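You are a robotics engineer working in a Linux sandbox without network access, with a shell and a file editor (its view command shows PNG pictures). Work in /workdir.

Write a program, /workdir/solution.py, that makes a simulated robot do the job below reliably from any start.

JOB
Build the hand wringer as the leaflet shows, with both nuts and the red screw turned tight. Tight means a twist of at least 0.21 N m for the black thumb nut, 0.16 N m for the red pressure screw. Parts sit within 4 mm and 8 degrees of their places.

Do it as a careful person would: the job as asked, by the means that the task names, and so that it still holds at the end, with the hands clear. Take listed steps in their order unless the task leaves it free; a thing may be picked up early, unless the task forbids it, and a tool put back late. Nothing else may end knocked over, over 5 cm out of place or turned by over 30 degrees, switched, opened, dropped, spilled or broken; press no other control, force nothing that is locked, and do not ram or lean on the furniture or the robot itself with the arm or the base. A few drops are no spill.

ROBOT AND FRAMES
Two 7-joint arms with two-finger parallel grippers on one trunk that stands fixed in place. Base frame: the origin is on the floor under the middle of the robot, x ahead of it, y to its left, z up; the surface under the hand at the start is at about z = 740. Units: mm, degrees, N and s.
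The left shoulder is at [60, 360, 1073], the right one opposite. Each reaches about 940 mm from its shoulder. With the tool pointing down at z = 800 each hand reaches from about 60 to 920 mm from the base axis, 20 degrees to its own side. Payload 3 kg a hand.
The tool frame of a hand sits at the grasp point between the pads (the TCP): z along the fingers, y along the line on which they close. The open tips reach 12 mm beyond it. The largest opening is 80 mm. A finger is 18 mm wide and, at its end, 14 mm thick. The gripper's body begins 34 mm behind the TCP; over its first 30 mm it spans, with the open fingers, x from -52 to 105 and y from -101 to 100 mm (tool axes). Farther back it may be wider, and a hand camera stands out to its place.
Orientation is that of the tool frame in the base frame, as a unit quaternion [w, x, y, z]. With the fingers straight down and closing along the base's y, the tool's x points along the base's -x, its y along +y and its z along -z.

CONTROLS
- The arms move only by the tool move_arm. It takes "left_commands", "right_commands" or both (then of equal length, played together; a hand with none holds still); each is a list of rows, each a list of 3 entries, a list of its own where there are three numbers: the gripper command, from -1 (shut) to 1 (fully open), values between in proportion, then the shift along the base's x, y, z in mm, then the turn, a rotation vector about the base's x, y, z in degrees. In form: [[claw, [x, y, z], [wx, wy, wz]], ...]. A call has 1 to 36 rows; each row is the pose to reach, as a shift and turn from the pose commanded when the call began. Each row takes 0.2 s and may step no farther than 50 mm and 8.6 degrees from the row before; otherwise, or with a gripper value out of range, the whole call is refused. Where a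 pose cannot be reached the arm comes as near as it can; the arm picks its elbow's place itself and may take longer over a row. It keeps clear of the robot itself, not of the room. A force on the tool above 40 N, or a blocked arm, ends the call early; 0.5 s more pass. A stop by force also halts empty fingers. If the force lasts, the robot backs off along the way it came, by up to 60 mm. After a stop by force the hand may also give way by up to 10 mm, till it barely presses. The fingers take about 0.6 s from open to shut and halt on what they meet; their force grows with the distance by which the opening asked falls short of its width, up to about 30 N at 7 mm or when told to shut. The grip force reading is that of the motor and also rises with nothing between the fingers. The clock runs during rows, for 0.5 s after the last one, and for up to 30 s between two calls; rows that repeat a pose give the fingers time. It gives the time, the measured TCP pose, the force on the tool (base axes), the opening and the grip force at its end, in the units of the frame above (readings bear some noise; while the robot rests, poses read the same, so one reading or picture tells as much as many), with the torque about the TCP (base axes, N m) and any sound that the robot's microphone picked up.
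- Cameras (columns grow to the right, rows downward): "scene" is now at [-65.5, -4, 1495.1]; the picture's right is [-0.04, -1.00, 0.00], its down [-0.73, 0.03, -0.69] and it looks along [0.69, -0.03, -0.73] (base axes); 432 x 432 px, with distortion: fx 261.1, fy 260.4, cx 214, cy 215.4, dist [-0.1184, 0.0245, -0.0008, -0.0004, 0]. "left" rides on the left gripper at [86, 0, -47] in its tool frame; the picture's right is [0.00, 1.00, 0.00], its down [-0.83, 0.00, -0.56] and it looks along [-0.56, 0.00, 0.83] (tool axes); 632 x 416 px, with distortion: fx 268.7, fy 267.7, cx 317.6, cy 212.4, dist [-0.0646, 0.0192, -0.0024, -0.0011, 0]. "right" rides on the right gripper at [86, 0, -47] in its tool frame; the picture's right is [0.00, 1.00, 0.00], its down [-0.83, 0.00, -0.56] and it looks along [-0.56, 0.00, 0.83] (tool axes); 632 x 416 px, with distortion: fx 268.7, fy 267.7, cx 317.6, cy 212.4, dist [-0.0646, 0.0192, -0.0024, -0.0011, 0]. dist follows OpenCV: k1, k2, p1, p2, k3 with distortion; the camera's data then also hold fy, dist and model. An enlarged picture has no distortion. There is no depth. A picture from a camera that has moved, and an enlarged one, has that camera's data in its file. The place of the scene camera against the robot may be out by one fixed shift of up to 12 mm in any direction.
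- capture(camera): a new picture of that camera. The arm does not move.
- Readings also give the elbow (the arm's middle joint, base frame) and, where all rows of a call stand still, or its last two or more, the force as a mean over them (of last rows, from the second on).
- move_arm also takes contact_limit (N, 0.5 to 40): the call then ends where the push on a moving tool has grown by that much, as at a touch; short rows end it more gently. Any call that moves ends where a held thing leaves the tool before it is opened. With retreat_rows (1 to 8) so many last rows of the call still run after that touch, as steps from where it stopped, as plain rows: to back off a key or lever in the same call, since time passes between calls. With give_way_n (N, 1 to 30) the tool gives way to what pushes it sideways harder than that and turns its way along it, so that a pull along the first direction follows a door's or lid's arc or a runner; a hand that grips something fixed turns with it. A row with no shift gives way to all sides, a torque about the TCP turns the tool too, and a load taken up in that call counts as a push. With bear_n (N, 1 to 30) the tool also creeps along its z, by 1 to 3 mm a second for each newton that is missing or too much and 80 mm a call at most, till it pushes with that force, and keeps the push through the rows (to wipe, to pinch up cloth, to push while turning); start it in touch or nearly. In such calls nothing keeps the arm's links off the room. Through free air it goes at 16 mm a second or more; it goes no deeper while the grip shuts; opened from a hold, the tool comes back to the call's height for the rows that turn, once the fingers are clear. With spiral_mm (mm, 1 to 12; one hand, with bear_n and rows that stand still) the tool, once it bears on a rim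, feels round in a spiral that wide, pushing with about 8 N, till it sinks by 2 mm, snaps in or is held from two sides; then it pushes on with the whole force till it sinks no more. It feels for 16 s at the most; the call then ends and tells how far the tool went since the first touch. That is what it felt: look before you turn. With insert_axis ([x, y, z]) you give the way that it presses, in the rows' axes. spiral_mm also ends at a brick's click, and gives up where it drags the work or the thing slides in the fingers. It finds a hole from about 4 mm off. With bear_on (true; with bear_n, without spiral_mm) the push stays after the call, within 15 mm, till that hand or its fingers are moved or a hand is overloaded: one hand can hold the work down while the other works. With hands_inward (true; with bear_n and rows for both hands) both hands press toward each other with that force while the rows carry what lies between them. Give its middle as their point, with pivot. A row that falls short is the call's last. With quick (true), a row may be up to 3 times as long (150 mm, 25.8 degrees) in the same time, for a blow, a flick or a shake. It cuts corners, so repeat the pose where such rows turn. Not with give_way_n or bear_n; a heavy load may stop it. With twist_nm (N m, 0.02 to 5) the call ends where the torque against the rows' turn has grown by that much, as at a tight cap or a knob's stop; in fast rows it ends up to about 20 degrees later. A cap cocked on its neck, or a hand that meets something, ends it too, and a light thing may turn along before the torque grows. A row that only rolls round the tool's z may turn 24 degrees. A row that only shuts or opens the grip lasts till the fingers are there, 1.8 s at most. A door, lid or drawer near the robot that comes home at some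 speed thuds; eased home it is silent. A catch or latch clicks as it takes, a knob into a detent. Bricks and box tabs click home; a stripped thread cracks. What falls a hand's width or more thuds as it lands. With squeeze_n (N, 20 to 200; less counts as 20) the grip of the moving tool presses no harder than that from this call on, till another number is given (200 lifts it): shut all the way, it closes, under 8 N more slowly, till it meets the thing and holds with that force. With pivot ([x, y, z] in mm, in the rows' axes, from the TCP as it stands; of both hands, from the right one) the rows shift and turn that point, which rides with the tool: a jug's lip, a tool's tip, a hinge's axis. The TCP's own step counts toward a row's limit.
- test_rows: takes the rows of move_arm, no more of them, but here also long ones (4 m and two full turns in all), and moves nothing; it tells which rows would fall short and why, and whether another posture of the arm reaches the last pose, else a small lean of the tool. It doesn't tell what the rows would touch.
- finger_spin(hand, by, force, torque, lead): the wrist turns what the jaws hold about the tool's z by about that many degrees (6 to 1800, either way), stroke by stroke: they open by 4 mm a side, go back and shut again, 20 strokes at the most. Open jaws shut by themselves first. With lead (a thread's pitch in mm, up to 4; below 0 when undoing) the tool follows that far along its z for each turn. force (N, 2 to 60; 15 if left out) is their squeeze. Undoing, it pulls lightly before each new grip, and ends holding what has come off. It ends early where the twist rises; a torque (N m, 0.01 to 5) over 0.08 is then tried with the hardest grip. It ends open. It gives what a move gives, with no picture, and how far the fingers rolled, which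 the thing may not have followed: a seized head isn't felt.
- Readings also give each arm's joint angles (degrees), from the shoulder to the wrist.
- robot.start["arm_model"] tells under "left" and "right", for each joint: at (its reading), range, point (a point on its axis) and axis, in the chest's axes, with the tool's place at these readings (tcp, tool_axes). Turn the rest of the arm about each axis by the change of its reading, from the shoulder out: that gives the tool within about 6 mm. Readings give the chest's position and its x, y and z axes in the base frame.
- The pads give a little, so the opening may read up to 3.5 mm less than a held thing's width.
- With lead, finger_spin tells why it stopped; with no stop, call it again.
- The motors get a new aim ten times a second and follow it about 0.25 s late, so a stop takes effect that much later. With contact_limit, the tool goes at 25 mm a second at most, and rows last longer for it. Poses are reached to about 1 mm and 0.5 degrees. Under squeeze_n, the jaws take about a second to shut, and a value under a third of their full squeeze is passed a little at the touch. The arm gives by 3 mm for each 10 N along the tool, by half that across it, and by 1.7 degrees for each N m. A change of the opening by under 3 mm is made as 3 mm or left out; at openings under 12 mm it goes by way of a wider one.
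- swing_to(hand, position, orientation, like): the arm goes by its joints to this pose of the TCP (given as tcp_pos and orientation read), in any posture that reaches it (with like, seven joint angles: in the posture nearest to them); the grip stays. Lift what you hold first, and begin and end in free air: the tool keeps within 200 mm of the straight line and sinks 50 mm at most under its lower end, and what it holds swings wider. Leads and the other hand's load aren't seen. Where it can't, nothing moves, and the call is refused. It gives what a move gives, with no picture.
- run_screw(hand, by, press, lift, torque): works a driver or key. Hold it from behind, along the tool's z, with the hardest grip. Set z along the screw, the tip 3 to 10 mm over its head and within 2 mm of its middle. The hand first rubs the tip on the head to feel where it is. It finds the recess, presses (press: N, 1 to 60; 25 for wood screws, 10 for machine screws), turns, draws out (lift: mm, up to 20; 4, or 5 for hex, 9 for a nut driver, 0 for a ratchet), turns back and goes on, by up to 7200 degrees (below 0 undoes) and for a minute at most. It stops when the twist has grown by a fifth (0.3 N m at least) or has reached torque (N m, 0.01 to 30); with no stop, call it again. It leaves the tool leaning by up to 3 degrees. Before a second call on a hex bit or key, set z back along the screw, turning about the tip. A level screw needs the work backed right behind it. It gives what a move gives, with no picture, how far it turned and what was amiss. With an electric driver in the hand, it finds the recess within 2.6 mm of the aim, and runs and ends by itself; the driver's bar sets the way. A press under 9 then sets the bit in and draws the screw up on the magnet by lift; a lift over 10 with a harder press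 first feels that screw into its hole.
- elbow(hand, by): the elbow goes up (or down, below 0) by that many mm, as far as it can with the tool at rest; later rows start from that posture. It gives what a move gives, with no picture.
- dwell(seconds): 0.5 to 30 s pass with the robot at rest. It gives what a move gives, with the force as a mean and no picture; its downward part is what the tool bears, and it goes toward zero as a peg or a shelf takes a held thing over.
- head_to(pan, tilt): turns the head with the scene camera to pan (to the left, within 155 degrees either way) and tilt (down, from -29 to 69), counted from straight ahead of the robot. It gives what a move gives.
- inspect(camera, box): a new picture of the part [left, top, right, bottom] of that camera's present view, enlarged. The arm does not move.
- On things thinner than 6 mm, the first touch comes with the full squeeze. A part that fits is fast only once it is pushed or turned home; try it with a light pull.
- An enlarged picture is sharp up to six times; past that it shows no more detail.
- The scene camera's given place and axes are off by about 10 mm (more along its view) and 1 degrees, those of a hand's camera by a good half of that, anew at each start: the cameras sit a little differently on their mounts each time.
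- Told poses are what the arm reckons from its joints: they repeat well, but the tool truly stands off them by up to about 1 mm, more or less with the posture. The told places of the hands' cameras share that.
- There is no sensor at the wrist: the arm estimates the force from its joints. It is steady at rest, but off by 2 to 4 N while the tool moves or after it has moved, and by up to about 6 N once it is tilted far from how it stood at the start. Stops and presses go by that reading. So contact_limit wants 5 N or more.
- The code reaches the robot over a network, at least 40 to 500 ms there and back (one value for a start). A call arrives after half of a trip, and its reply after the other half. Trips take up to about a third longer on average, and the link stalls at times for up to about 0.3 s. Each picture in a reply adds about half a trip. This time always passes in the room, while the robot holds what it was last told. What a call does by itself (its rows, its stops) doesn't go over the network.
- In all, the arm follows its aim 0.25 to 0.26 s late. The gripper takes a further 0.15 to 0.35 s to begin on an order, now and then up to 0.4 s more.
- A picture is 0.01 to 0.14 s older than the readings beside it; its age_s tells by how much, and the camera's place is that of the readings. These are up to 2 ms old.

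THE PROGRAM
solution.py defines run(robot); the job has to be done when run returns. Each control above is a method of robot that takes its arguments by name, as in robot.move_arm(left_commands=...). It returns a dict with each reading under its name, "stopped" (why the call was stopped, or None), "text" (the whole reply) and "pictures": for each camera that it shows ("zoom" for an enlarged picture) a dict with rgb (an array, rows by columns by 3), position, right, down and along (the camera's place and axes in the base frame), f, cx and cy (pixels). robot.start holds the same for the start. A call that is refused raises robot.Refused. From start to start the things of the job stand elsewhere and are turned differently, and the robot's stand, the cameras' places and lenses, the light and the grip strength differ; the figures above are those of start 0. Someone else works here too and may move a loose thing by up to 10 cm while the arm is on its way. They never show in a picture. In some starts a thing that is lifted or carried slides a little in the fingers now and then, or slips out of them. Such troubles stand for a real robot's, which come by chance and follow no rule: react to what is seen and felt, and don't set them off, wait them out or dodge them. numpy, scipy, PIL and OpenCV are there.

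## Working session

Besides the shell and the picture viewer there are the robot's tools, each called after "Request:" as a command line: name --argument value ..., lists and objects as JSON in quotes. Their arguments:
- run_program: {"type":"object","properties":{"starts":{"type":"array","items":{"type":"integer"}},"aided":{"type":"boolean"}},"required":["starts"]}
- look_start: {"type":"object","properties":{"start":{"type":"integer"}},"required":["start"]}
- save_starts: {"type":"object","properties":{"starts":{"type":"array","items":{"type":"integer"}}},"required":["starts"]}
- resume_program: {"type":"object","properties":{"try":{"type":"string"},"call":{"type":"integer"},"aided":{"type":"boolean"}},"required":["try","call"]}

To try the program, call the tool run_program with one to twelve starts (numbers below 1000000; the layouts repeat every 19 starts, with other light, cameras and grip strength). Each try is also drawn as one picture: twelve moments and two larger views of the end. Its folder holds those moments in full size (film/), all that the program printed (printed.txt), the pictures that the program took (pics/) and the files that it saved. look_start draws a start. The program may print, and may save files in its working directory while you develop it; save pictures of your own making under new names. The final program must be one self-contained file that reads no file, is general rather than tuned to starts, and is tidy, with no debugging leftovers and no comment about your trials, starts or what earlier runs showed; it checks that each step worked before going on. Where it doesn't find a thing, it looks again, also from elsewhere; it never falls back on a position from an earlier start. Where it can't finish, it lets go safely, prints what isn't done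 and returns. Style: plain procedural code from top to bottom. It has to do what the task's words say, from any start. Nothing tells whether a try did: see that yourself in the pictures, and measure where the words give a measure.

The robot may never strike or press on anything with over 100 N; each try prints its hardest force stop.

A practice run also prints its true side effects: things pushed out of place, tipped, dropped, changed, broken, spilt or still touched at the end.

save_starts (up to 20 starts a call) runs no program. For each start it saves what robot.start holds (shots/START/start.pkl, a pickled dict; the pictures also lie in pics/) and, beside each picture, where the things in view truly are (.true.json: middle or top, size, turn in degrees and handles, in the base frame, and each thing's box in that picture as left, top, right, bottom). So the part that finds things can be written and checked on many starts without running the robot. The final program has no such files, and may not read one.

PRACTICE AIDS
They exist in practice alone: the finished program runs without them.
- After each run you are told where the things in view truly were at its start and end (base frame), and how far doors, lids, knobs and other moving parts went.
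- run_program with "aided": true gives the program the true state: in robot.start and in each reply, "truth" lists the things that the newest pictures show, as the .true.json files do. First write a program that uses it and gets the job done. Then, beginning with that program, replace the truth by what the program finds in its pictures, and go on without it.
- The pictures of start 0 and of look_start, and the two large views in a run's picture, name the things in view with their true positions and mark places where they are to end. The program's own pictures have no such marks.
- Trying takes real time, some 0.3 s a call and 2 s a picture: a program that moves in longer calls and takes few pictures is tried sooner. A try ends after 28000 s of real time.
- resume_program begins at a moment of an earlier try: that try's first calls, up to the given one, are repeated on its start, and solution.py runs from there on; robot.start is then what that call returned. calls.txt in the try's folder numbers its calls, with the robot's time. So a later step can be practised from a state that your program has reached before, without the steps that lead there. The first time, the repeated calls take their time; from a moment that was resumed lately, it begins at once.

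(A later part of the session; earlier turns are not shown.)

```bash
cd /workdir && ls && wc -l src/*.py && cat src/f_parts.py
```

```text
dev
mont.py
pics
runs
shots
solution.py
src
start0
  150 src/a_geometry.py
  123 src/b_models.py
  173 src/c_vision.py
  227 src/d_search.py
  279 src/e_motion.py
  120 src/f_parts.py
  170 src/g_survey.py
  167 src/h_locate.py
  160 src/i_plan.py
  375 src/j_handle.py
 1944 total
# ---------------------------------------------------------------- how each part lies, is held and goes in

UPRIGHT, HALF_TURN, END_TO_END = np.eye(4), turn(180 * Z), turn(90 * Z) @ turn(90 * X)
ALL_ROUND = [turn(a * Z) for a in range(0, 360, 15)]


def grips(bases, width, tilts, depths, cost=0.0, rakes=()):
    """Ways to hold a part. Each base is a tool pose in the part's frame, which is then tilted about the line
    on which the fingers close and drawn back by a depth; the first depth is the best. Where room is short, the
    hand may come down off the middle by one of the rakes, and one finger draws the part in."""
    starts = [(7, 0), (4, 0)] + [(5, rake * side) for rake in rakes for side in (1, -1)]
    return [Record(pose=base @ turn(tilt * Y) @ shift(z=-depth), start=base @ turn(tilt * Y) @ shift(0, rake, -depth),
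                   width=width, opening=min(80, width + 2 * (play + abs(rake))),
                   cost=cost + abs(depth - depths[0]) / 3 + norm(base[:2, 3]) / 15 + (play < 7) + abs(rake) / 8)
            for base, tilt, depth, (play, rake) in product(bases, tilts, depths, starts)]


def across(height, places=(0, 15, -15, 30, -30), rolls=(0,), yaws=(90,)):
    """Bases for holding a long part from above, the fingers closing across it."""
    return [shift(0, y, height) @ turn(roll * Y) @ turn(yaw * Z) @ DOWN
            for y, roll, yaw in product(places, rolls, yaws)]


def by_edge(half_width, thickness):
    """Ways to hold a flat part that stands on a long edge."""
    bases = [shift(side * (half_width - 8), 0, thickness / 2) @ base
             for side in (1, -1) for base in across(0, (0, 25, -25), [90 * side])]
    return grips(bases, thickness, [0], (3,), 10, [11])


CRANK_GRIPS = grips(across(-55, (-195, -203), range(-30, 31, 10)), 17.6, [-30], (5,))


def kind(name, form, seats, stages, holds, **details):
    """seats: the places in the frame. stages: heights over the seat at which the part is lined up.
    rests, leans: the ways up it can lie by itself and against something. alike: turns that leave it as it is.
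    axis: what it is round about. spread: how far its pose may be off a guess. rolls: how else it may be put in.
    cant: how far it may be tilted as it goes in. drop: how far above the seat it is let go.
    release: how much the fingers then open. host: the part that takes it. hollow: whether it is open on top.
    pitch, torque, aim: its thread, the least twist that counts as tight and the twist to go for."""
    usual = dict(rests=[UPRIGHT], leans=[], alike=[UPRIGHT, HALF_TURN], axis=None, spread=(6, 6, 3, 2, 0.15, 8),
                 rolls=[], cant=0, drop=0, release=12, host=None, hollow=False, pitch=0, torque=0, aim=0)
    return Record(name=name, shape=form, small=form.high[1] < 50, seats=seats, stages=stages, grips=holds,
                  **{**usual, **details})


def kit():
    """The parts in the leaflet's order."""
    small = dict(rests=[UPRIGHT, turn(90 * Y)], alike=ALL_ROUND, axis=Z, spread=(6, 12))
    steep, slight = [*range(-50, 51, 10), -65, 65, -80, 80, -90, 90], (0, 12, -12)
    ends, rakes = (1, -1), (11, 21)
    ears = [shift(16 * end, 0, 10) @ turn(90 * end * Y) @ DOWN for end in ends]
    return [
        kind('drip gutter', gutter_shape(), [shift(z=11.2)], [17],
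             grips(across(24), 56, slight, (-4, 0)) + by_edge(28, 24), hollow=True),
        kind('crank roller', roller_shape(True), [shift(z=77.8)], [135, 60],
             grips(across(0, (0, -15, -30), [0, 4, -4, 8, -8, *range(-108, 109, 12)], (90, -90)), 42, [0], (3,)),
             rests=[turn(78 * Y), turn(-78 * Y)], alike=[UPRIGHT], axis=Y, spread=(6, 6, 3, 2, 12, 8),
             rolls=range(-80, 81, 20)),
        kind('apron board', apron_shape(), [shift(62 * end, 0, 85) for end in ends], [21],
             grips(across(9), 49.7, slight, (2.5, 5, 6.5)) + by_edge(25, 8.6), release=5),
        kind('plain roller', roller_shape(False), [shift(z=119.8)], [93, 18],
             grips(across(0, rolls=(0, 10, -10, 20, -20)), 42, slight, (3,)), axis=Y, spread=(6, 6, 3, 2, 0.01, 8)),
        kind('bearing block', block_shape(), [shift(0, -127 * end, 126) for end in ends], [104, 74],
             grips([shift(z=15) @ DOWN], 13.4, (0, 7.5, -7.5), (7,), 0, rakes)
             + grips([shift(z=12) @ DOWN], 13.4, (0, 13, -13, 170, 180, -170), (5, 8), 2, rakes)
             + grips([shift(z=11) @ turn(90 * Z) @ DOWN], 41.6, range(-180, 180, 15), (5, 8), 2, rakes[:1])
             + grips(ears, 21.8, range(-90, 91, 15), (3, 6), 5, rakes)
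             + grips([shift(z=15) @ END_TO_END], 30, range(-180, 180, 15), (5, 8), 15, rakes[:1]),
             rests=[UPRIGHT, turn(90 * X), turn(90 * Y)], leans=[turn(140 * X), turn(180 * X)],
             spread=(6, 12), drop=21),
        kind('red spring', spring_shape(), [shift(0, -127 * end, 145.8) for end in ends], [58],
             grips([shift(z=15) @ DOWN], 21.5, (8, -8, 0, 12, -12), (8,))
             + grips([shift(z=13) @ DOWN], 21.5, steep, (5, 8), 1, rakes)
             + grips([shift(z=12) @ END_TO_END], 24, [0], (5, 8), 15, rakes[:1]),
             **dict(small, alike=ALL_ROUND + [pose @ shift(z=24) @ turn(180 * Y) for pose in ALL_ROUND]),
             drop=5, cant=6),
        kind('pressure beam', beam_shape(), [shift(z=168.3)], [60, 31],
             grips(across(13), 42, slight, (-2, 1)) + by_edge(21, 13)),
        kind('top bar', bar_shape(), [shift(z=195.2)], [32],
             grips(across(16), 59, slight, (-4, -1)) + by_edge(29, 16), leans=[turn(180 * Y)]),
        kind('thumb nut', nut_shape(), [shift(22.5 * end, 127.5 * end, 211) for end in ends], [16],
             grips([shift(z=9.5) @ DOWN], 27.5, steep, (5, 8), 0, rakes)
             + grips([shift(z=12.5) @ DOWN], 27.5, steep, (5, 8), 1.5, rakes)
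             + grips([shift(z=z) @ DOWN for z in (5, 2.5)], 27.5, (135, 145, 155, -135, -145, -155), (5, 8), 3, rakes)
             + grips([shift(z=7.5) @ END_TO_END], 14.8, [0], (5, 8), 15, rakes[:1]),
             **small, leans=[turn(180 * Y)], drop=6.5, pitch=1, torque=0.21, aim=0.31),
        kind('pressure screw', screw_shape(), [shift(z=182.5)], [41],
             grips([shift(z=55) @ DOWN], 39, range(-135, 136, 15), (3, 7), 0, rakes[:1])
             + grips([shift(z=49) @ DOWN], 39, (75, 90, 105, -75, -90, -105), (3, 7), 2, rakes[:1])
             + grips([shift(0, y, 55) @ END_TO_END for y in (0, 6, -6, 11, -11)], 16, [0], (18,), 2, rakes),
             **dict(small, rests=[turn(72 * Y)]), leans=[turn(a * Y) for a in (0, 90, 135, 180)],
             drop=8, host='top bar', pitch=2, torque=0.16, aim=0.21)]


def nearest(part, goal):
    """The pose that is as good as the goal and closest to how the part is turned now."""
    goal = min((goal @ same for same in part.alike), key=lambda pose: norm(pose[:3, :3] - part.pose[:3, :3]))
    if part.axis is not None:
        goal = goal @ turn(part.axis * dot(part.axis, turn_vector(inverse(goal) @ part.pose)))
    return goal


def misfit(part, goal):
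    """How far a part is from a goal, in mm and in degrees."""
    goal, centre = nearest(part, goal), part.shape.solids[0].corners.mean(0)
    return norm(apply(part.pose, centre) - apply(goal, centre)), norm(turn_vector(inverse(goal) @ part.pose))


def seated(part, goal, slack=0.0):
    """Whether a part is seen in its place. It cannot have sunk into its seat, so a low reading is excused."""
    off, turned = min(misfit(part, goal), misfit(part, shift(z=-1.5) @ goal))
    return off < 3.3 + slack and turned < 6.5 + slack and not part.overturned


def rest_on_seat(job, part):
    """Corrects the height of a seated part, which is known better than it can be seen."""
    part.pose = shift(z=nearest(part, job.frame.pose @ part.seat)[2, 3] - part.pose[2, 3]) @ part.pose
```

```bash
cd /workdir && cat src/i_plan.py
```

```text
# ---------------------------------------------------------------- choosing a grip

def plan(job, part, holds, goals, goal_costs, play=None):
    """The cheapest way to take a part from where it lies to one of the goals, or None.
    With a play, the fingers need room to open by that much at the goal."""
    land, best = terrain(job, part), None
    picks = np.array([part.pose @ same @ grip.start for grip in holds for same in part.alike])
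    openings = np.repeat([(grip.opening, grip.width) for grip in holds], len(part.alike), axis=0)
    for arm in job.arms:
        costs = stance_cost(land, arm, picks, *openings.T).reshape(len(holds), -1)
        costs += max(0, -arm.side * part.pose[1, 3] - 60) / 100 + np.array([[grip.cost] for grip in holds])
        for k in np.argsort(costs.min(1)):
            if costs[k].min() >= (best.cost if best else np.inf):
                break
            grip = holds[k]
            tools = goals @ grip.pose
            totals = costs[k].min() + goal_costs(land, arm, tools)
            totals += stance_cost(land, arm, tools, *([] if play is None else [grip.width + play]))
            if totals.min() < (best.cost if best else np.inf):
                best = Record(cost=totals.min(), arm=arm, grip=grip, same=part.alike[costs[k].argmin()],
                              goal=goals[totals.argmin()])
    return best


def spin_cost(land, arm, tools):
    """How awkward a stroke of half a turn is from each tool pose."""
    return np.max([stance_cost(land, arm, tools @ turn(a * Z)) for a in (0, 60, 120, 180)], axis=0)


def plan_seating(job, part, seat):
    goals = np.array([shift(z=part.drop) @ seat @ same for same in part.alike + [turn(a * Y) for a in part.rolls]])

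    def goal_costs(land, arm, tools):
        costs = 2.0 * (np.arange(len(tools)) >= len(part.alike))
        if part.pitch:
            same_side = (tools[:, :3, 0] @ -X).clip(0)
            costs += 2 * same_side + 0.4 * spin_cost(land, arm, tools).clip(0, 5)
        return costs

    return plan(job, part, part.grips, goals, goal_costs, 0 if part.small else None)


def resting_places(job, part):
    """Poses in which a part can be put down, on a free patch or where it was easy to take, and their costs:
    upright is cheapest, then lying with its top away from the robot."""
    land, floor = terrain(job, part), job.frame.pose[2, 3]
    room = cv2.distanceTransform(np.uint8(land.maps[..., 0] < floor + 8), cv2.DIST_L2, 3)
    flat = cv2.distanceTransform(np.uint8(np.abs(land.maps[..., 0] - floor) < 3), cv2.DIST_L2, 3)
    back = 80 if part.small else 190
    spots = apply(job.frame.pose, list(product(range(-170, back + 1, 15), range(-400, 401, 20), [0])))
    columns, rows = (spots[:, :2] - land.origin).round().astype(int).T
    merits = room[rows, columns].clip(0, 130) + 4 * flat[rows, columns].clip(0, 45) - np.abs(spots[:, 1]) / 8
    if part.small:
        spots = [spots[np.argmax(merits - 1000 * (side * spots[:, 1] < 40))] for side in (1, -1)]
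        leans = [0 * X] + [a * axis for axis, a in product((X, Y), (12, -12, 22, -22))]
    else:
        spots, leans = spots[np.argsort(-room[rows, columns])[:60:3]], [0 * Y, 58 * Y, -58 * Y]
    goals, costs, body = [], [], skin(part.shape, 10)
    for spot, rest, lean, spin in product(spots, part.rests, leans, ALL_ROUND[::2]):
        pose = spin @ turn(lean) @ rest @ shift(*-part.shape.middle)
        goals.append(shift(*spot) @ pose)
        costs.append(angle(rest[:3, 2], Z) / 6 + norm(lean) / 8 + 2 * (1 - pose[0, 2])
                     + norm(spot - middle(part)) / 200)
    goals = np.array(goals)
    sunk = headroom(land, goals, body)
    goals[:, 2, 3] -= sunk[:, 0]
    lowest = (goals[:, 2, :3] @ body.T).min(1) + goals[:, 2, 3]
    costs = np.where(lowest + sunk[:, 0] - sunk[:, -1] < floor + 8, costs + (lowest - floor).clip(0) / 2, np.inf)
    return np.array([*goals, *part.homes]), np.append(costs, [20 * part.small] * len(part.homes))


def makeshift_grips(part, seed):
    """Several variants of each grip, turned by a few degrees, which the closing fingers square up again,
    and on a long part moved towards an end."""
    reach = max(0, part.shape.solids[0].corners[:, 1].max() - 42)
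    limits = np.array([9, 6, 7.5, 0]) if part.small else np.array([4, 12, 2, reach])
    changes = np.random.default_rng(seed).uniform(-limits, limits, (max(4 * len(part.grips), 900), 4))
    return [Record(**dict(vars(grip), pose=shift(y=change[3]) @ grip.pose @ turn(change[1] * Y),
                          start=shift(y=change[3]) @ grip.start @ turn(change[:3]),
                          cost=grip.cost + abs(change[0]) / 5 + abs(change[3]) / 10))
            for grip, change in zip(cycle(part.grips), changes)]


def plan_regrip(job, part):
    """How to move a part to a free patch of the board, if need be out of a tight corner; or None."""
    goals, costs = resting_places(job, part)
    goals, costs = goals[costs <= costs.min() + 100], costs[costs <= costs.min() + 100]
    # Nothing is gained by putting it down much as it lies now.
    costs += [8 * np.exp(-(norm(misfit(part, goal)) / 60) ** 2) for goal in goals]
    move = plan(job, part, part.grips, goals, lambda *_: costs, 14)
    for seed in range(4):
        move = move or plan(job, part, makeshift_grips(part, seed), goals, lambda *_: costs, 14)
    return move


def plan_drag(job, part):
    """How to slide a long, flat part sideways, away from something that leaves the fingers no room to take it.
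    Gives a move, with the tool's pose on the part and the step; or None, also if there is no need."""
    land, bottom = terrain(job, part), corners(part)[:, 2].min()
    picks = np.array([part.pose @ same @ grip.start for grip in part.grips for same in part.alike])
    openings = np.repeat([grip.opening for grip in part.grips], len(part.alike))

    def taking(step):
        return min(stance_cost(land, arm, shift(*step) @ picks, openings).min() for arm in job.arms)

    flat = not part.small and part.axis is None and abs(part.pose[2, 2]) > 0.95
    present = taking(0 * Z) if flat and bottom < job.frame.pose[2, 3] + 10 else 0
    if present < 7:
        return None
    heading = turn(np.degrees(np.arctan2(-part.pose[0, 1], part.pose[1, 1])) * Z)
    tools = np.array([shift(*middle(part)[:2], bottom + 16) @ heading @ spin @ DOWN @ turn(tilt * Y)
                      for spin, tilt in product(ALL_ROUND[6::12], (0, 12, -12, 24, -24))])
    body, best = skin(part.shape, 8), None
    for bearing, length in product((0, 15, -15, 180, 165, -165), (14, 24, 36, 50)):
        step = apply(heading @ turn(bearing * Z), length * X)
        way = np.array([shift(*share * step + 3 * Z) @ part.pose for share in np.linspace(6 / length, 1, 8)])
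        if headroom(land, way, body)[:, 0].min() > 0:
            costs = [stance_cost(land, arm, tools, 6) + stance_cost(land, arm, shift(*step) @ tools, 6)
                     for arm in job.arms] + taking(step) + length / 15
            side, k = np.unravel_index(costs.argmin(), costs.shape)
            if costs.min() < (best.cost if best else present):
                best = Record(cost=costs.min(), arm=job.arms[side], tool=tools[k], step=step)
    return best


def plan_turnover(job, part):
    """How to turn a long part over: it is taken by one end, stood on the other and lowered, so that it swivels
    between the fingers. Gives a move, with the tool's arc and the place where the part ends, or None."""
    places, costs = resting_places(job, part)
    usable = (costs <= costs.min() + 100) & (places[:, 2, 2] > 0.9)
    flip, end, moves = upside_down(part.shape), part.shape.high[1], []
    top = flip if part.pose[2, 2] < 0 else UPRIGHT
    shares = np.linspace(0, 1, 60)
    stands = [shift(z=10 * share) @ turn_about(-end * Y, 66 * (1 - share) * X) @ flip @ top for share in shares]
    for tilt in (46, 54, 62, 70):
        holds = grips([top @ across(flip[2, 3] / 2 + 4, [end - 18])[0]], part.grips[0].width, [tilt], (2, 7))
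        arc = np.array([stand @ holds[0].pose @ turn((180 - tilt) * share * Y) for stand, share in zip(stands, shares)])
        arc = inverse(arc[0]) @ arc

        def goal_costs(land, arm, tools):
            stances = [stance_cost(land, arm, tools @ step, holds[0].opening) for step in arc[14::15]]
            return costs[usable] + np.max(stances, axis=0)

        move = plan(job, part, holds, places[usable] @ stands[0], goal_costs) if usable.any() else None
        if move is not None:
            move.arc, move.place = arc, move.goal @ inverse(stands[0])
            moves.append(move)
    return min(moves, key=lambda move: move.cost, default=None)


def plan_spin(job, part):
    """How to take a threaded part from straight above."""
    land = terrain(job, part)
    grip = min(part.grips, key=lambda grip: grip.cost + angle(grip.pose[:3, 2], -Z) - 0.4 * grip.pose[2, 3])
    tools = part.pose @ np.array(part.alike) @ grip.pose
    costs = np.array([spin_cost(land, arm, tools) + norm(arm.tool[:3, 3] - part.pose[:3, 3]) / 500 for arm in job.arms])
    side, k = np.unravel_index(costs.argmin(), costs.shape)
    return Record(arm=job.arms[side], grip=grip, same=part.alike[k]) if np.isfinite(costs.min()) else None
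```

```bash
cd /workdir && cat src/j_handle.py
```

```text
# ---------------------------------------------------------------- handling a part

HOVER = 55
SLIPS = ([turn(a * Y) for a in (0, 12, -12, 25, -25, 45, -45)]
         + [shift(x, 0, z) for x, z in ((0, 8), (9, 0), (-9, 0), (18, 0), (-18, 0))])
NUDGES = [(0, 0), (0, 0), (0.8, 0), (-0.8, 0), (0, 0.8), (0, -0.8), (0, 0)]
SPIRAL = [0.65 * np.sqrt(k) * np.array([np.cos(2.4 * k), np.sin(2.4 * k)]) for k in range(14)]


def above(tool):
    """The pose from which the tool comes down with the fingers passing on both sides of a part."""
    return shift(*HOVER * unit(Z - tool[:3, 1] * tool[2, 1])) @ tool


def let_go(job, arm, opening):
    """Opens the fingers and draws back. Empty fingers stay shut until they are clear, so that they fling nothing."""
    arm.held = None
    if arm.gap > 2:
        set_fingers(job, arm, opening)
    slide(job, arm, above(arm.tool), 9)
    arm.opening = 80


def still_there(job, arm, part):
    """Checks from just above that a part has not been moved, and corrects its place a little. A doubt is dropped
    if the part has since been found again at the same spot."""
    picture = photograph(job, arm.camera, corners(part), 12)
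    trial = Record(shape=part.shape, pose=part.pose)
    sliding = freedom([trial], (3, 3, 0.02, 0.01, 0.01, 2), shift(*middle(part)))
    fit([picture], [trial], known(job, part), [sliding], NEAR)
    # A long part that has been pushed lengthwise still matches along its sides.
    enough = SURE / 2 if part.small or part.seat is not None else SURE + 0.15
    if support([picture], trial, known(job, part)) > enough and norm(middle(trial) - middle(part)) < 5:
        part.pose = trial.pose
        return True
    earlier, part.doubted = part.doubted, middle(part)
    return norm(part.doubted - earlier) < 2.5


def grasp(job, part, move):
    """Comes down on a part and closes the fingers; tells whether it is held."""
    arm, grip = move.arm, move.grip
    arm.opening = grip.opening
    if travel(job, arm, above(part.pose @ move.same @ grip.start), HOVER) and still_there(job, arm, part):
        tool = part.pose @ move.same @ grip.start
        feel(job, arm, tool, via=between(arm, arm.tool, above(tool), 5))
        if norm(arm.tool[:3, 3] - tool[:3, 3]) < 3:
            set_fingers(job, arm, 0)
            if abs(arm.gap - grip.width) < 4:
                arm.held, arm.hold, arm.width, arm.seen = part, inverse(grip.pose), arm.gap, None
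                return True
        arm.balked.append(tool)
        let_go(job, arm, grip.opening)
    arm.opening = 80
    return False


def lift(job, arm):
    """Lifts the held part, first drawing it aside if something hangs over it; tells whether it came free."""
    part, rises = arm.held, np.outer((8, 16, 24, 32), Z)

    def blocked(*steps):
        trials = [Record(shape=part.shape, pose=shift(*step) @ arm.tool @ arm.hold) for step in steps]
        return max(overlap(trial, known(job, part), 1) for trial in trials)

    if blocked(*rises) > blocked(Z) + 0.04:
        ways = [apply(spin, (22, 0, 1)) for spin in ALL_ROUND]
        tools = np.array([shift(*way) @ arm.tool for way in ways])
        stances = stance_cost(terrain(job, part), arm, tools, arm.gap).clip(0, 30)
        feel(job, arm, tools[np.argmin(stances + [200 * blocked(way / 2, way, *way + rises) for way in ways])])
    start = arm.tool
    if slide(job, arm, above(start), 5, contact_limit=18):
        return True
    if holding(arm):
        feel(job, arm, start)
        arm.balked.append(start)
    return False


def measure(job, arm, host):
    """Finds how the held part sits against its host, with the hand's and the head's camera; tells whether it could.
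    How it sits in the fingers is worked out at first sight, and again when it no longer looks the same."""
    part, pose = arm.held, arm.held.pose
    others = known(job, part)
    region = np.vstack([corners(part), corners(part) - 14 * Z])
    near, far = pictures = [photograph(job, arm.camera, region, 12), photograph(job, job.scene, region, 25)]
    part.pose = pose if arm.seen is None else near.pose @ arm.seen

    def cameras():
        # From over the threads too little of the frame is in sight to tell the hand's height.
        spread = (0.8, 0.8, 0.1 if part.pitch else 0.8, 0.1, 0.1, 0.1)
        return [freedom([near, part], spread, shift(*arm.tool[:3, 3])), freedom([far], (1.5, 0.1))]

    def in_hand(share):
        return [freedom([part], np.multiply((4, 0.3, 4, 0.2, 5, 0.2), share), arm.tool),
                freedom([part], np.multiply(part.spread, share / 12))]

    fit(pictures, [host] + [part] * (arm.seen is not None), [part] + others, cameras(), (5, 3, 2, 1.5))
    start = part.pose
    results = [(0 if arm.seen is None else support(pictures, part, others) + 0.2, start)]
    for slip in SLIPS:
        part.pose = arm.tool @ slip @ inverse(arm.tool) @ start
        fit(pictures, [part], others, in_hand(1), (9, 6, 4, 2.5, 1.5))
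        results.append((support(pictures, part, others) + 0.1 * (slip is SLIPS[0]), part.pose))
        if best_of(results)[0] > 0.75:
            break
    part.pose = best_of(results)[1]
    if part.pose is not start:
        fit(pictures, [part, host], [part] + others, in_hand(0.5) + cameras(), (3, 2, 1.5, 1, 1))
    if max(support(pictures, part, others), support([near], part, others)) < SURE - 0.15:
        part.pose = pose
        return False
    arm.hold, arm.seen = inverse(arm.tool) @ part.pose, inverse(near.pose) @ part.pose
    return True


def line_up(job, arm, goal, host):
    """Brings the held part to a goal in free air, by sight; tells whether it is still held and seen."""
    part = arm.held
    ends = np.outer((1, -1), Y) * part.shape.high[1]
    for _ in range(3):
        if not (holding(arm) and measure(job, arm, host)):
            return False
        target = nearest(part, goal)
        if np.abs((apply(target, ends) - apply(part.pose, ends)) * (1, 1, 0.25)).max() < 0.4:
            break
        feel(job, arm, target @ inverse(arm.hold))
    return True


def reachable_seat(job, arm, seat):
    """The seat, tilted as little as it takes to leave room for the hand as it now holds the part; or None."""
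    part = arm.held
    foot = apply(seat, part.shape.middle) - Z * part.shape.middle[2]
    seats = [turn_about(foot, share * part.cant * arm.tool[:3, 1]) @ seat for share in (0, 0.5, -0.5, 1, -1)]
    tools = np.array([shift(z=part.drop + 2.5) @ nearest(part, pose) @ inverse(arm.hold) for pose in seats])
    able = np.isfinite(stance_cost(terrain(job, part), arm, tools))
    return seats[able.argmax()] if able.any() else None


def insert(job, arm, seat, host):
    """Takes the held part down to its seat, stage by stage; tells whether it got there."""
    part = arm.held
    heights = part.stages + [part.drop - 1]
    arrived = travel(job, arm, shift(z=heights[0] + 30) @ seat @ inverse(arm.hold))
    if not (arrived and holding(arm) and measure(job, arm, host)):
        return False
    seat = reachable_seat(job, arm, seat)
    if seat is None:
        return False
    feel(job, arm, shift(z=heights[0]) @ nearest(part, seat) @ inverse(arm.hold), 5)
    stage, nudges = 0, list(SPIRAL if part.pitch else NUDGES)
    while nudges and line_up(job, arm, shift(*nudges[0], heights[stage]) @ seat, host):
        feel(job, arm, shift(*nudges[0], heights[stage + 1]) @ nearest(part, seat) @ inverse(arm.hold))
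        through = misfit(part, shift(z=heights[stage + 1]) @ seat)[0] < 4
        if through and stage + 2 < len(heights):
            stage += 1
            continue
        if through and holding(arm) and measure(job, arm, host):
            ends = np.outer((1, -1), Y) * part.shape.high[1]
            if (apply(part.pose, ends) - apply(nearest(part, seat), ends))[:, 2].max() < part.drop + 3:
                return True
        nudges.pop(0)
        slide(job, arm, shift(z=heights[stage] + nearest(part, seat)[2, 3] - part.pose[2, 3]) @ arm.tool, 5)
    return False


def put_down(job, arm):
    """Sets the held part on a free patch of the board or back where it was easy to take, and lets go."""
    part, over = arm.held, False
    goals, costs = resting_places(job, part)
    costs = costs.clip(0, 30)
    for _ in range(7):
        if not holding(arm):
            break
        tools = goals @ inverse(arm.hold)
        stances = stance_cost(terrain(job, part), arm, tools, arm.gap + 8)
        turns = norm(turn_vector(tools @ inverse(arm.tool)), axis=1)
        ways = norm((tools - arm.tool)[:, :2, 3], axis=1) / 15 + turns / 8
        best = np.argmin(costs + stances.clip(0, 35) + over * ways)
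        if over and ways[best] < 3.5:
            feel(job, arm, shift(z=-1) @ tools[best], via=between(arm, arm.tool, shift(z=24) @ tools[best], 5))
            if norm((arm.tool - tools[best])[:3, 3]) < 12:
                break
            costs[best], over = costs[best] + 15, False
        else:
            over = travel(job, arm, shift(z=45) @ tools[best]) and holding(arm)
            if over:
                measure(job, arm, job.board)
    else:
        if holding(arm):
            feel(job, arm, shift(z=job.board.pose[2, 3] - corners(part)[:, 2].min()) @ arm.tool, 5)
    lost = not holding(arm)
    let_go(job, arm, arm.width + 14)
    if lost:
        part.pose = None


def drag(job, part, move):
    """Sets the fingertips on a part, or in it if it is hollow, and slides it along. The arm gives a little."""
    arm = move.arm
    if travel(job, arm, above(move.tool), HOVER) and still_there(job, arm, part):
        set_fingers(job, arm, 6)
        feel(job, arm, shift(z=-5) @ move.tool, 2)
        slide(job, arm, shift(*move.step + 3 * unit(move.step)) @ arm.tool, 2, bear_n=8)
        let_go(job, arm, 6)
        part.pose = shift(*move.step) @ part.pose


def turn_over(job, part, move):
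    """Takes a long part by one end, stands it on the other and lays it down the other way up."""
    arm, standing = move.arm, move.goal @ move.grip.pose
    if not grasp(job, part, move):
        return
    if not lift(job, arm):
        let_go(job, arm, move.grip.opening)
    elif travel(job, arm, shift(z=40) @ standing, 40) and holding(arm):
        feel(job, arm, standing)
        drive(job, arm, between(arm, arm.tool, standing, 3) + list(standing @ move.arc), contact_limit=25)
        let_go(job, arm, move.grip.opening)
        part.pose = move.place
    else:
        put_down(job, arm)


def twist_borne(job, arm, enough):
    """Grips what lies between the fingers, winds it on in small steps until it resists enough, and lets go.
    Gives the twist that it bore: the change in the wrist's moment as the fingers open, which has no bias."""
    start = arm.tool
    set_fingers(job, arm, 0)
    slack = arm.moment
    for _ in range(8):
        drive(job, arm, [arm.tool @ turn(roll * Z) for roll in (2, 4)])
        if dot(slack - arm.moment, start[:3, 2]) > enough:
            break
    wound = arm.moment
    set_fingers(job, arm, arm.width + 14)
    borne = dot(arm.moment - wound, start[:3, 2])
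    slide(job, arm, start, 3)
    return borne


def tighten(job, arm, goal):
    """Spins the held part down its thread and lets go; tells whether it has borne more than the twist asked for,
    going by the mean of two readings. A hand that has come off the part is drawn straight up."""
    part, arm.held = arm.held, None
    start, lowest = arm.tool, (goal @ inverse(arm.hold))[2, 3] + 1
    turns, borne, tight = 0, 0, False
    while not tight and turns < (part.drop + 8) / part.pitch + 2:
        if borne < part.aim / 2:
            reply = order(job, 'finger_spin', hand=arm.name, by=720, lead=part.pitch, force=25, torque=part.aim)
            turns += max(reply['fingers rolled'] / 360, 1)
            if not holding(arm) or norm((arm.tool - start)[:2, 3]) > 6:
                break
            set_fingers(job, arm, arm.width + 14)
        else:
            turns += 0.5
        if not slide(job, arm, shift(z=max(lowest - start[2, 3], -turns * part.pitch)) @ start, 3, contact_limit=18):
            break
        earlier, borne = borne, twist_borne(job, arm, 1.2 * part.aim)
        tight = (earlier + borne) / 2 >= part.torque + 0.04
    let_go(job, arm, arm.width + 16)
    part.pose = nearest(part, goal)
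    return tight


def coaxial(job, arm):
    """Whether the held part can be spun just as it is held."""
    off_axis = norm(inverse(arm.hold)[:2, 3])
    return (angle(arm.tool[:3, 2], -Z) < 3 and off_axis < 1.5
            and np.isfinite(spin_cost(terrain(job, arm.held), arm, arm.tool[None])[0]))


def install(job, part, seat):
    """Works on one part until it is seen in its seat and, if it has a thread, has been felt tight."""
    host = next((other for other in job.parts if other.name == part.host), job.frame)
    tight, awkward, misses, drags = not part.pitch, 11, 0, 0
    for _ in range(20):
        locate(job, part)
        goal = host.pose @ (seat if host is job.frame else inverse(host.seat) @ seat)
        move = plan_turnover(job, part) if part.overturned else None
        if move is not None:
            turn_over(job, part, move)
            continue
        if tight and seated(part, goal):
            break
        off_thread, tilt = misfit(part, shift(z=part.drop / 2) @ goal)
        if part.pitch and off_thread < part.drop / 2 + 4 and tilt < 15:
            part.pose = turn_about(middle(part), swing(part.pose[:3, 2], Z)) @ part.pose
            move = plan_spin(job, part)
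            tight = move is not None and grasp(job, part, move) and tighten(job, move.arm, goal)
            continue
        move = plan_drag(job, part) if drags < 5 else None
        if move is not None:
            drag(job, part, move)
            drags += 1
            continue
        move = direct = None if part.overturned else plan_seating(job, part, goal)
        if direct is None or direct.cost > awkward:
            move = plan_regrip(job, part) or direct
        if move is None and tight and seated(part, goal, 1.2):
            break
        if move is None or not grasp(job, part, move):
            misses += 1
            if misses % 4 == 3:
                look_afresh(job, part)
            continue
        if move is direct and not part.homes:
            part.homes = [part.pose @ same for same in part.alike]
        arm = move.arm
        lifted = lift(job, arm)
        if lifted and move is direct and insert(job, arm, shift(z=-part.drop) @ move.goal, host):
            if part.pitch and coaxial(job, arm):
                tight = tighten(job, arm, goal)
            else:
                let_go(job, arm, arm.width + part.release)
                part.pose = part.pose if part.pitch else goal
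        elif not holding(arm):
            let_go(job, arm, arm.width)
            part.pose = None
        elif lifted:
            put_down(job, arm)
            awkward += 4
        else:
            let_go(job, arm, move.grip.opening)
    else:
        raise Unfinished(f'the {part.name} would not go into its place')
    part.seat = seat
    rest_on_seat(job, part)


def hang_crank(job, tolerance):
    """Turns the crank roller, by its body or by its handle, until the crank is seen to hang straight down;
    tells whether it does."""
    roller = next(part for part in job.parts if part.name == 'crank roller')
    for _ in range(6):
        if not find_crank(job, roller):
            break
        if angle(roller.pose[:3, 2], Z) < tolerance:
            return True
        wanted = roller.pose[:3, 1] * dot(roller.pose[:3, 1], swing(roller.pose[:3, 2], Z))
        goals = np.array([turn_about(roller.pose[:3, 3], share * wanted) @ roller.pose for share in (1, 0.5)])
        move = plan(job, roller, roller.grips + CRANK_GRIPS, goals, lambda *_: np.array([0, 5]), 0)
        if move is None:
            break
        change = move.goal @ inverse(roller.pose)
        if grasp(job, roller, move):
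            feel(job, move.arm, change @ move.arm.tool, 1)
            let_go(job, move.arm, move.grip.opening)
    return False


def run(robot):
    job, hanging = set_up(robot), False
    try:
        get_to_know(job)
        for sort in job.kit:
            for seat in sort.seats:
                spare = [part for part in job.parts if part.name == sort.name and part.seat is None]
                install(job, min(spare, key=lambda part: np.inf if part.pose is None else -abs(part.pose[2, 2])), seat)
            if sort.name == 'crank roller':
                hang_crank(job, 15)
            if sort.name == 'thumb nut':
                hang_crank(job, 4.5)
        hanging = hang_crank(job, 6.5)
    except (Unfinished, robot.Refused) as trouble:
        print('Stopped:', trouble)
    for arm in job.arms if job.frame.pose is not None else ():
        with suppress(Unfinished, robot.Refused):
            if arm.held is not None:
                put_down(job, arm)
            travel(job, arm, arm.park)
    missing = [part.name for part in job.parts if part.grips and part.seat is None]
    missing += [] if hanging else ['turning the crank straight down']
    print('Not done: ' + ', '.join(missing) if missing else 'The wringer is built.')
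```

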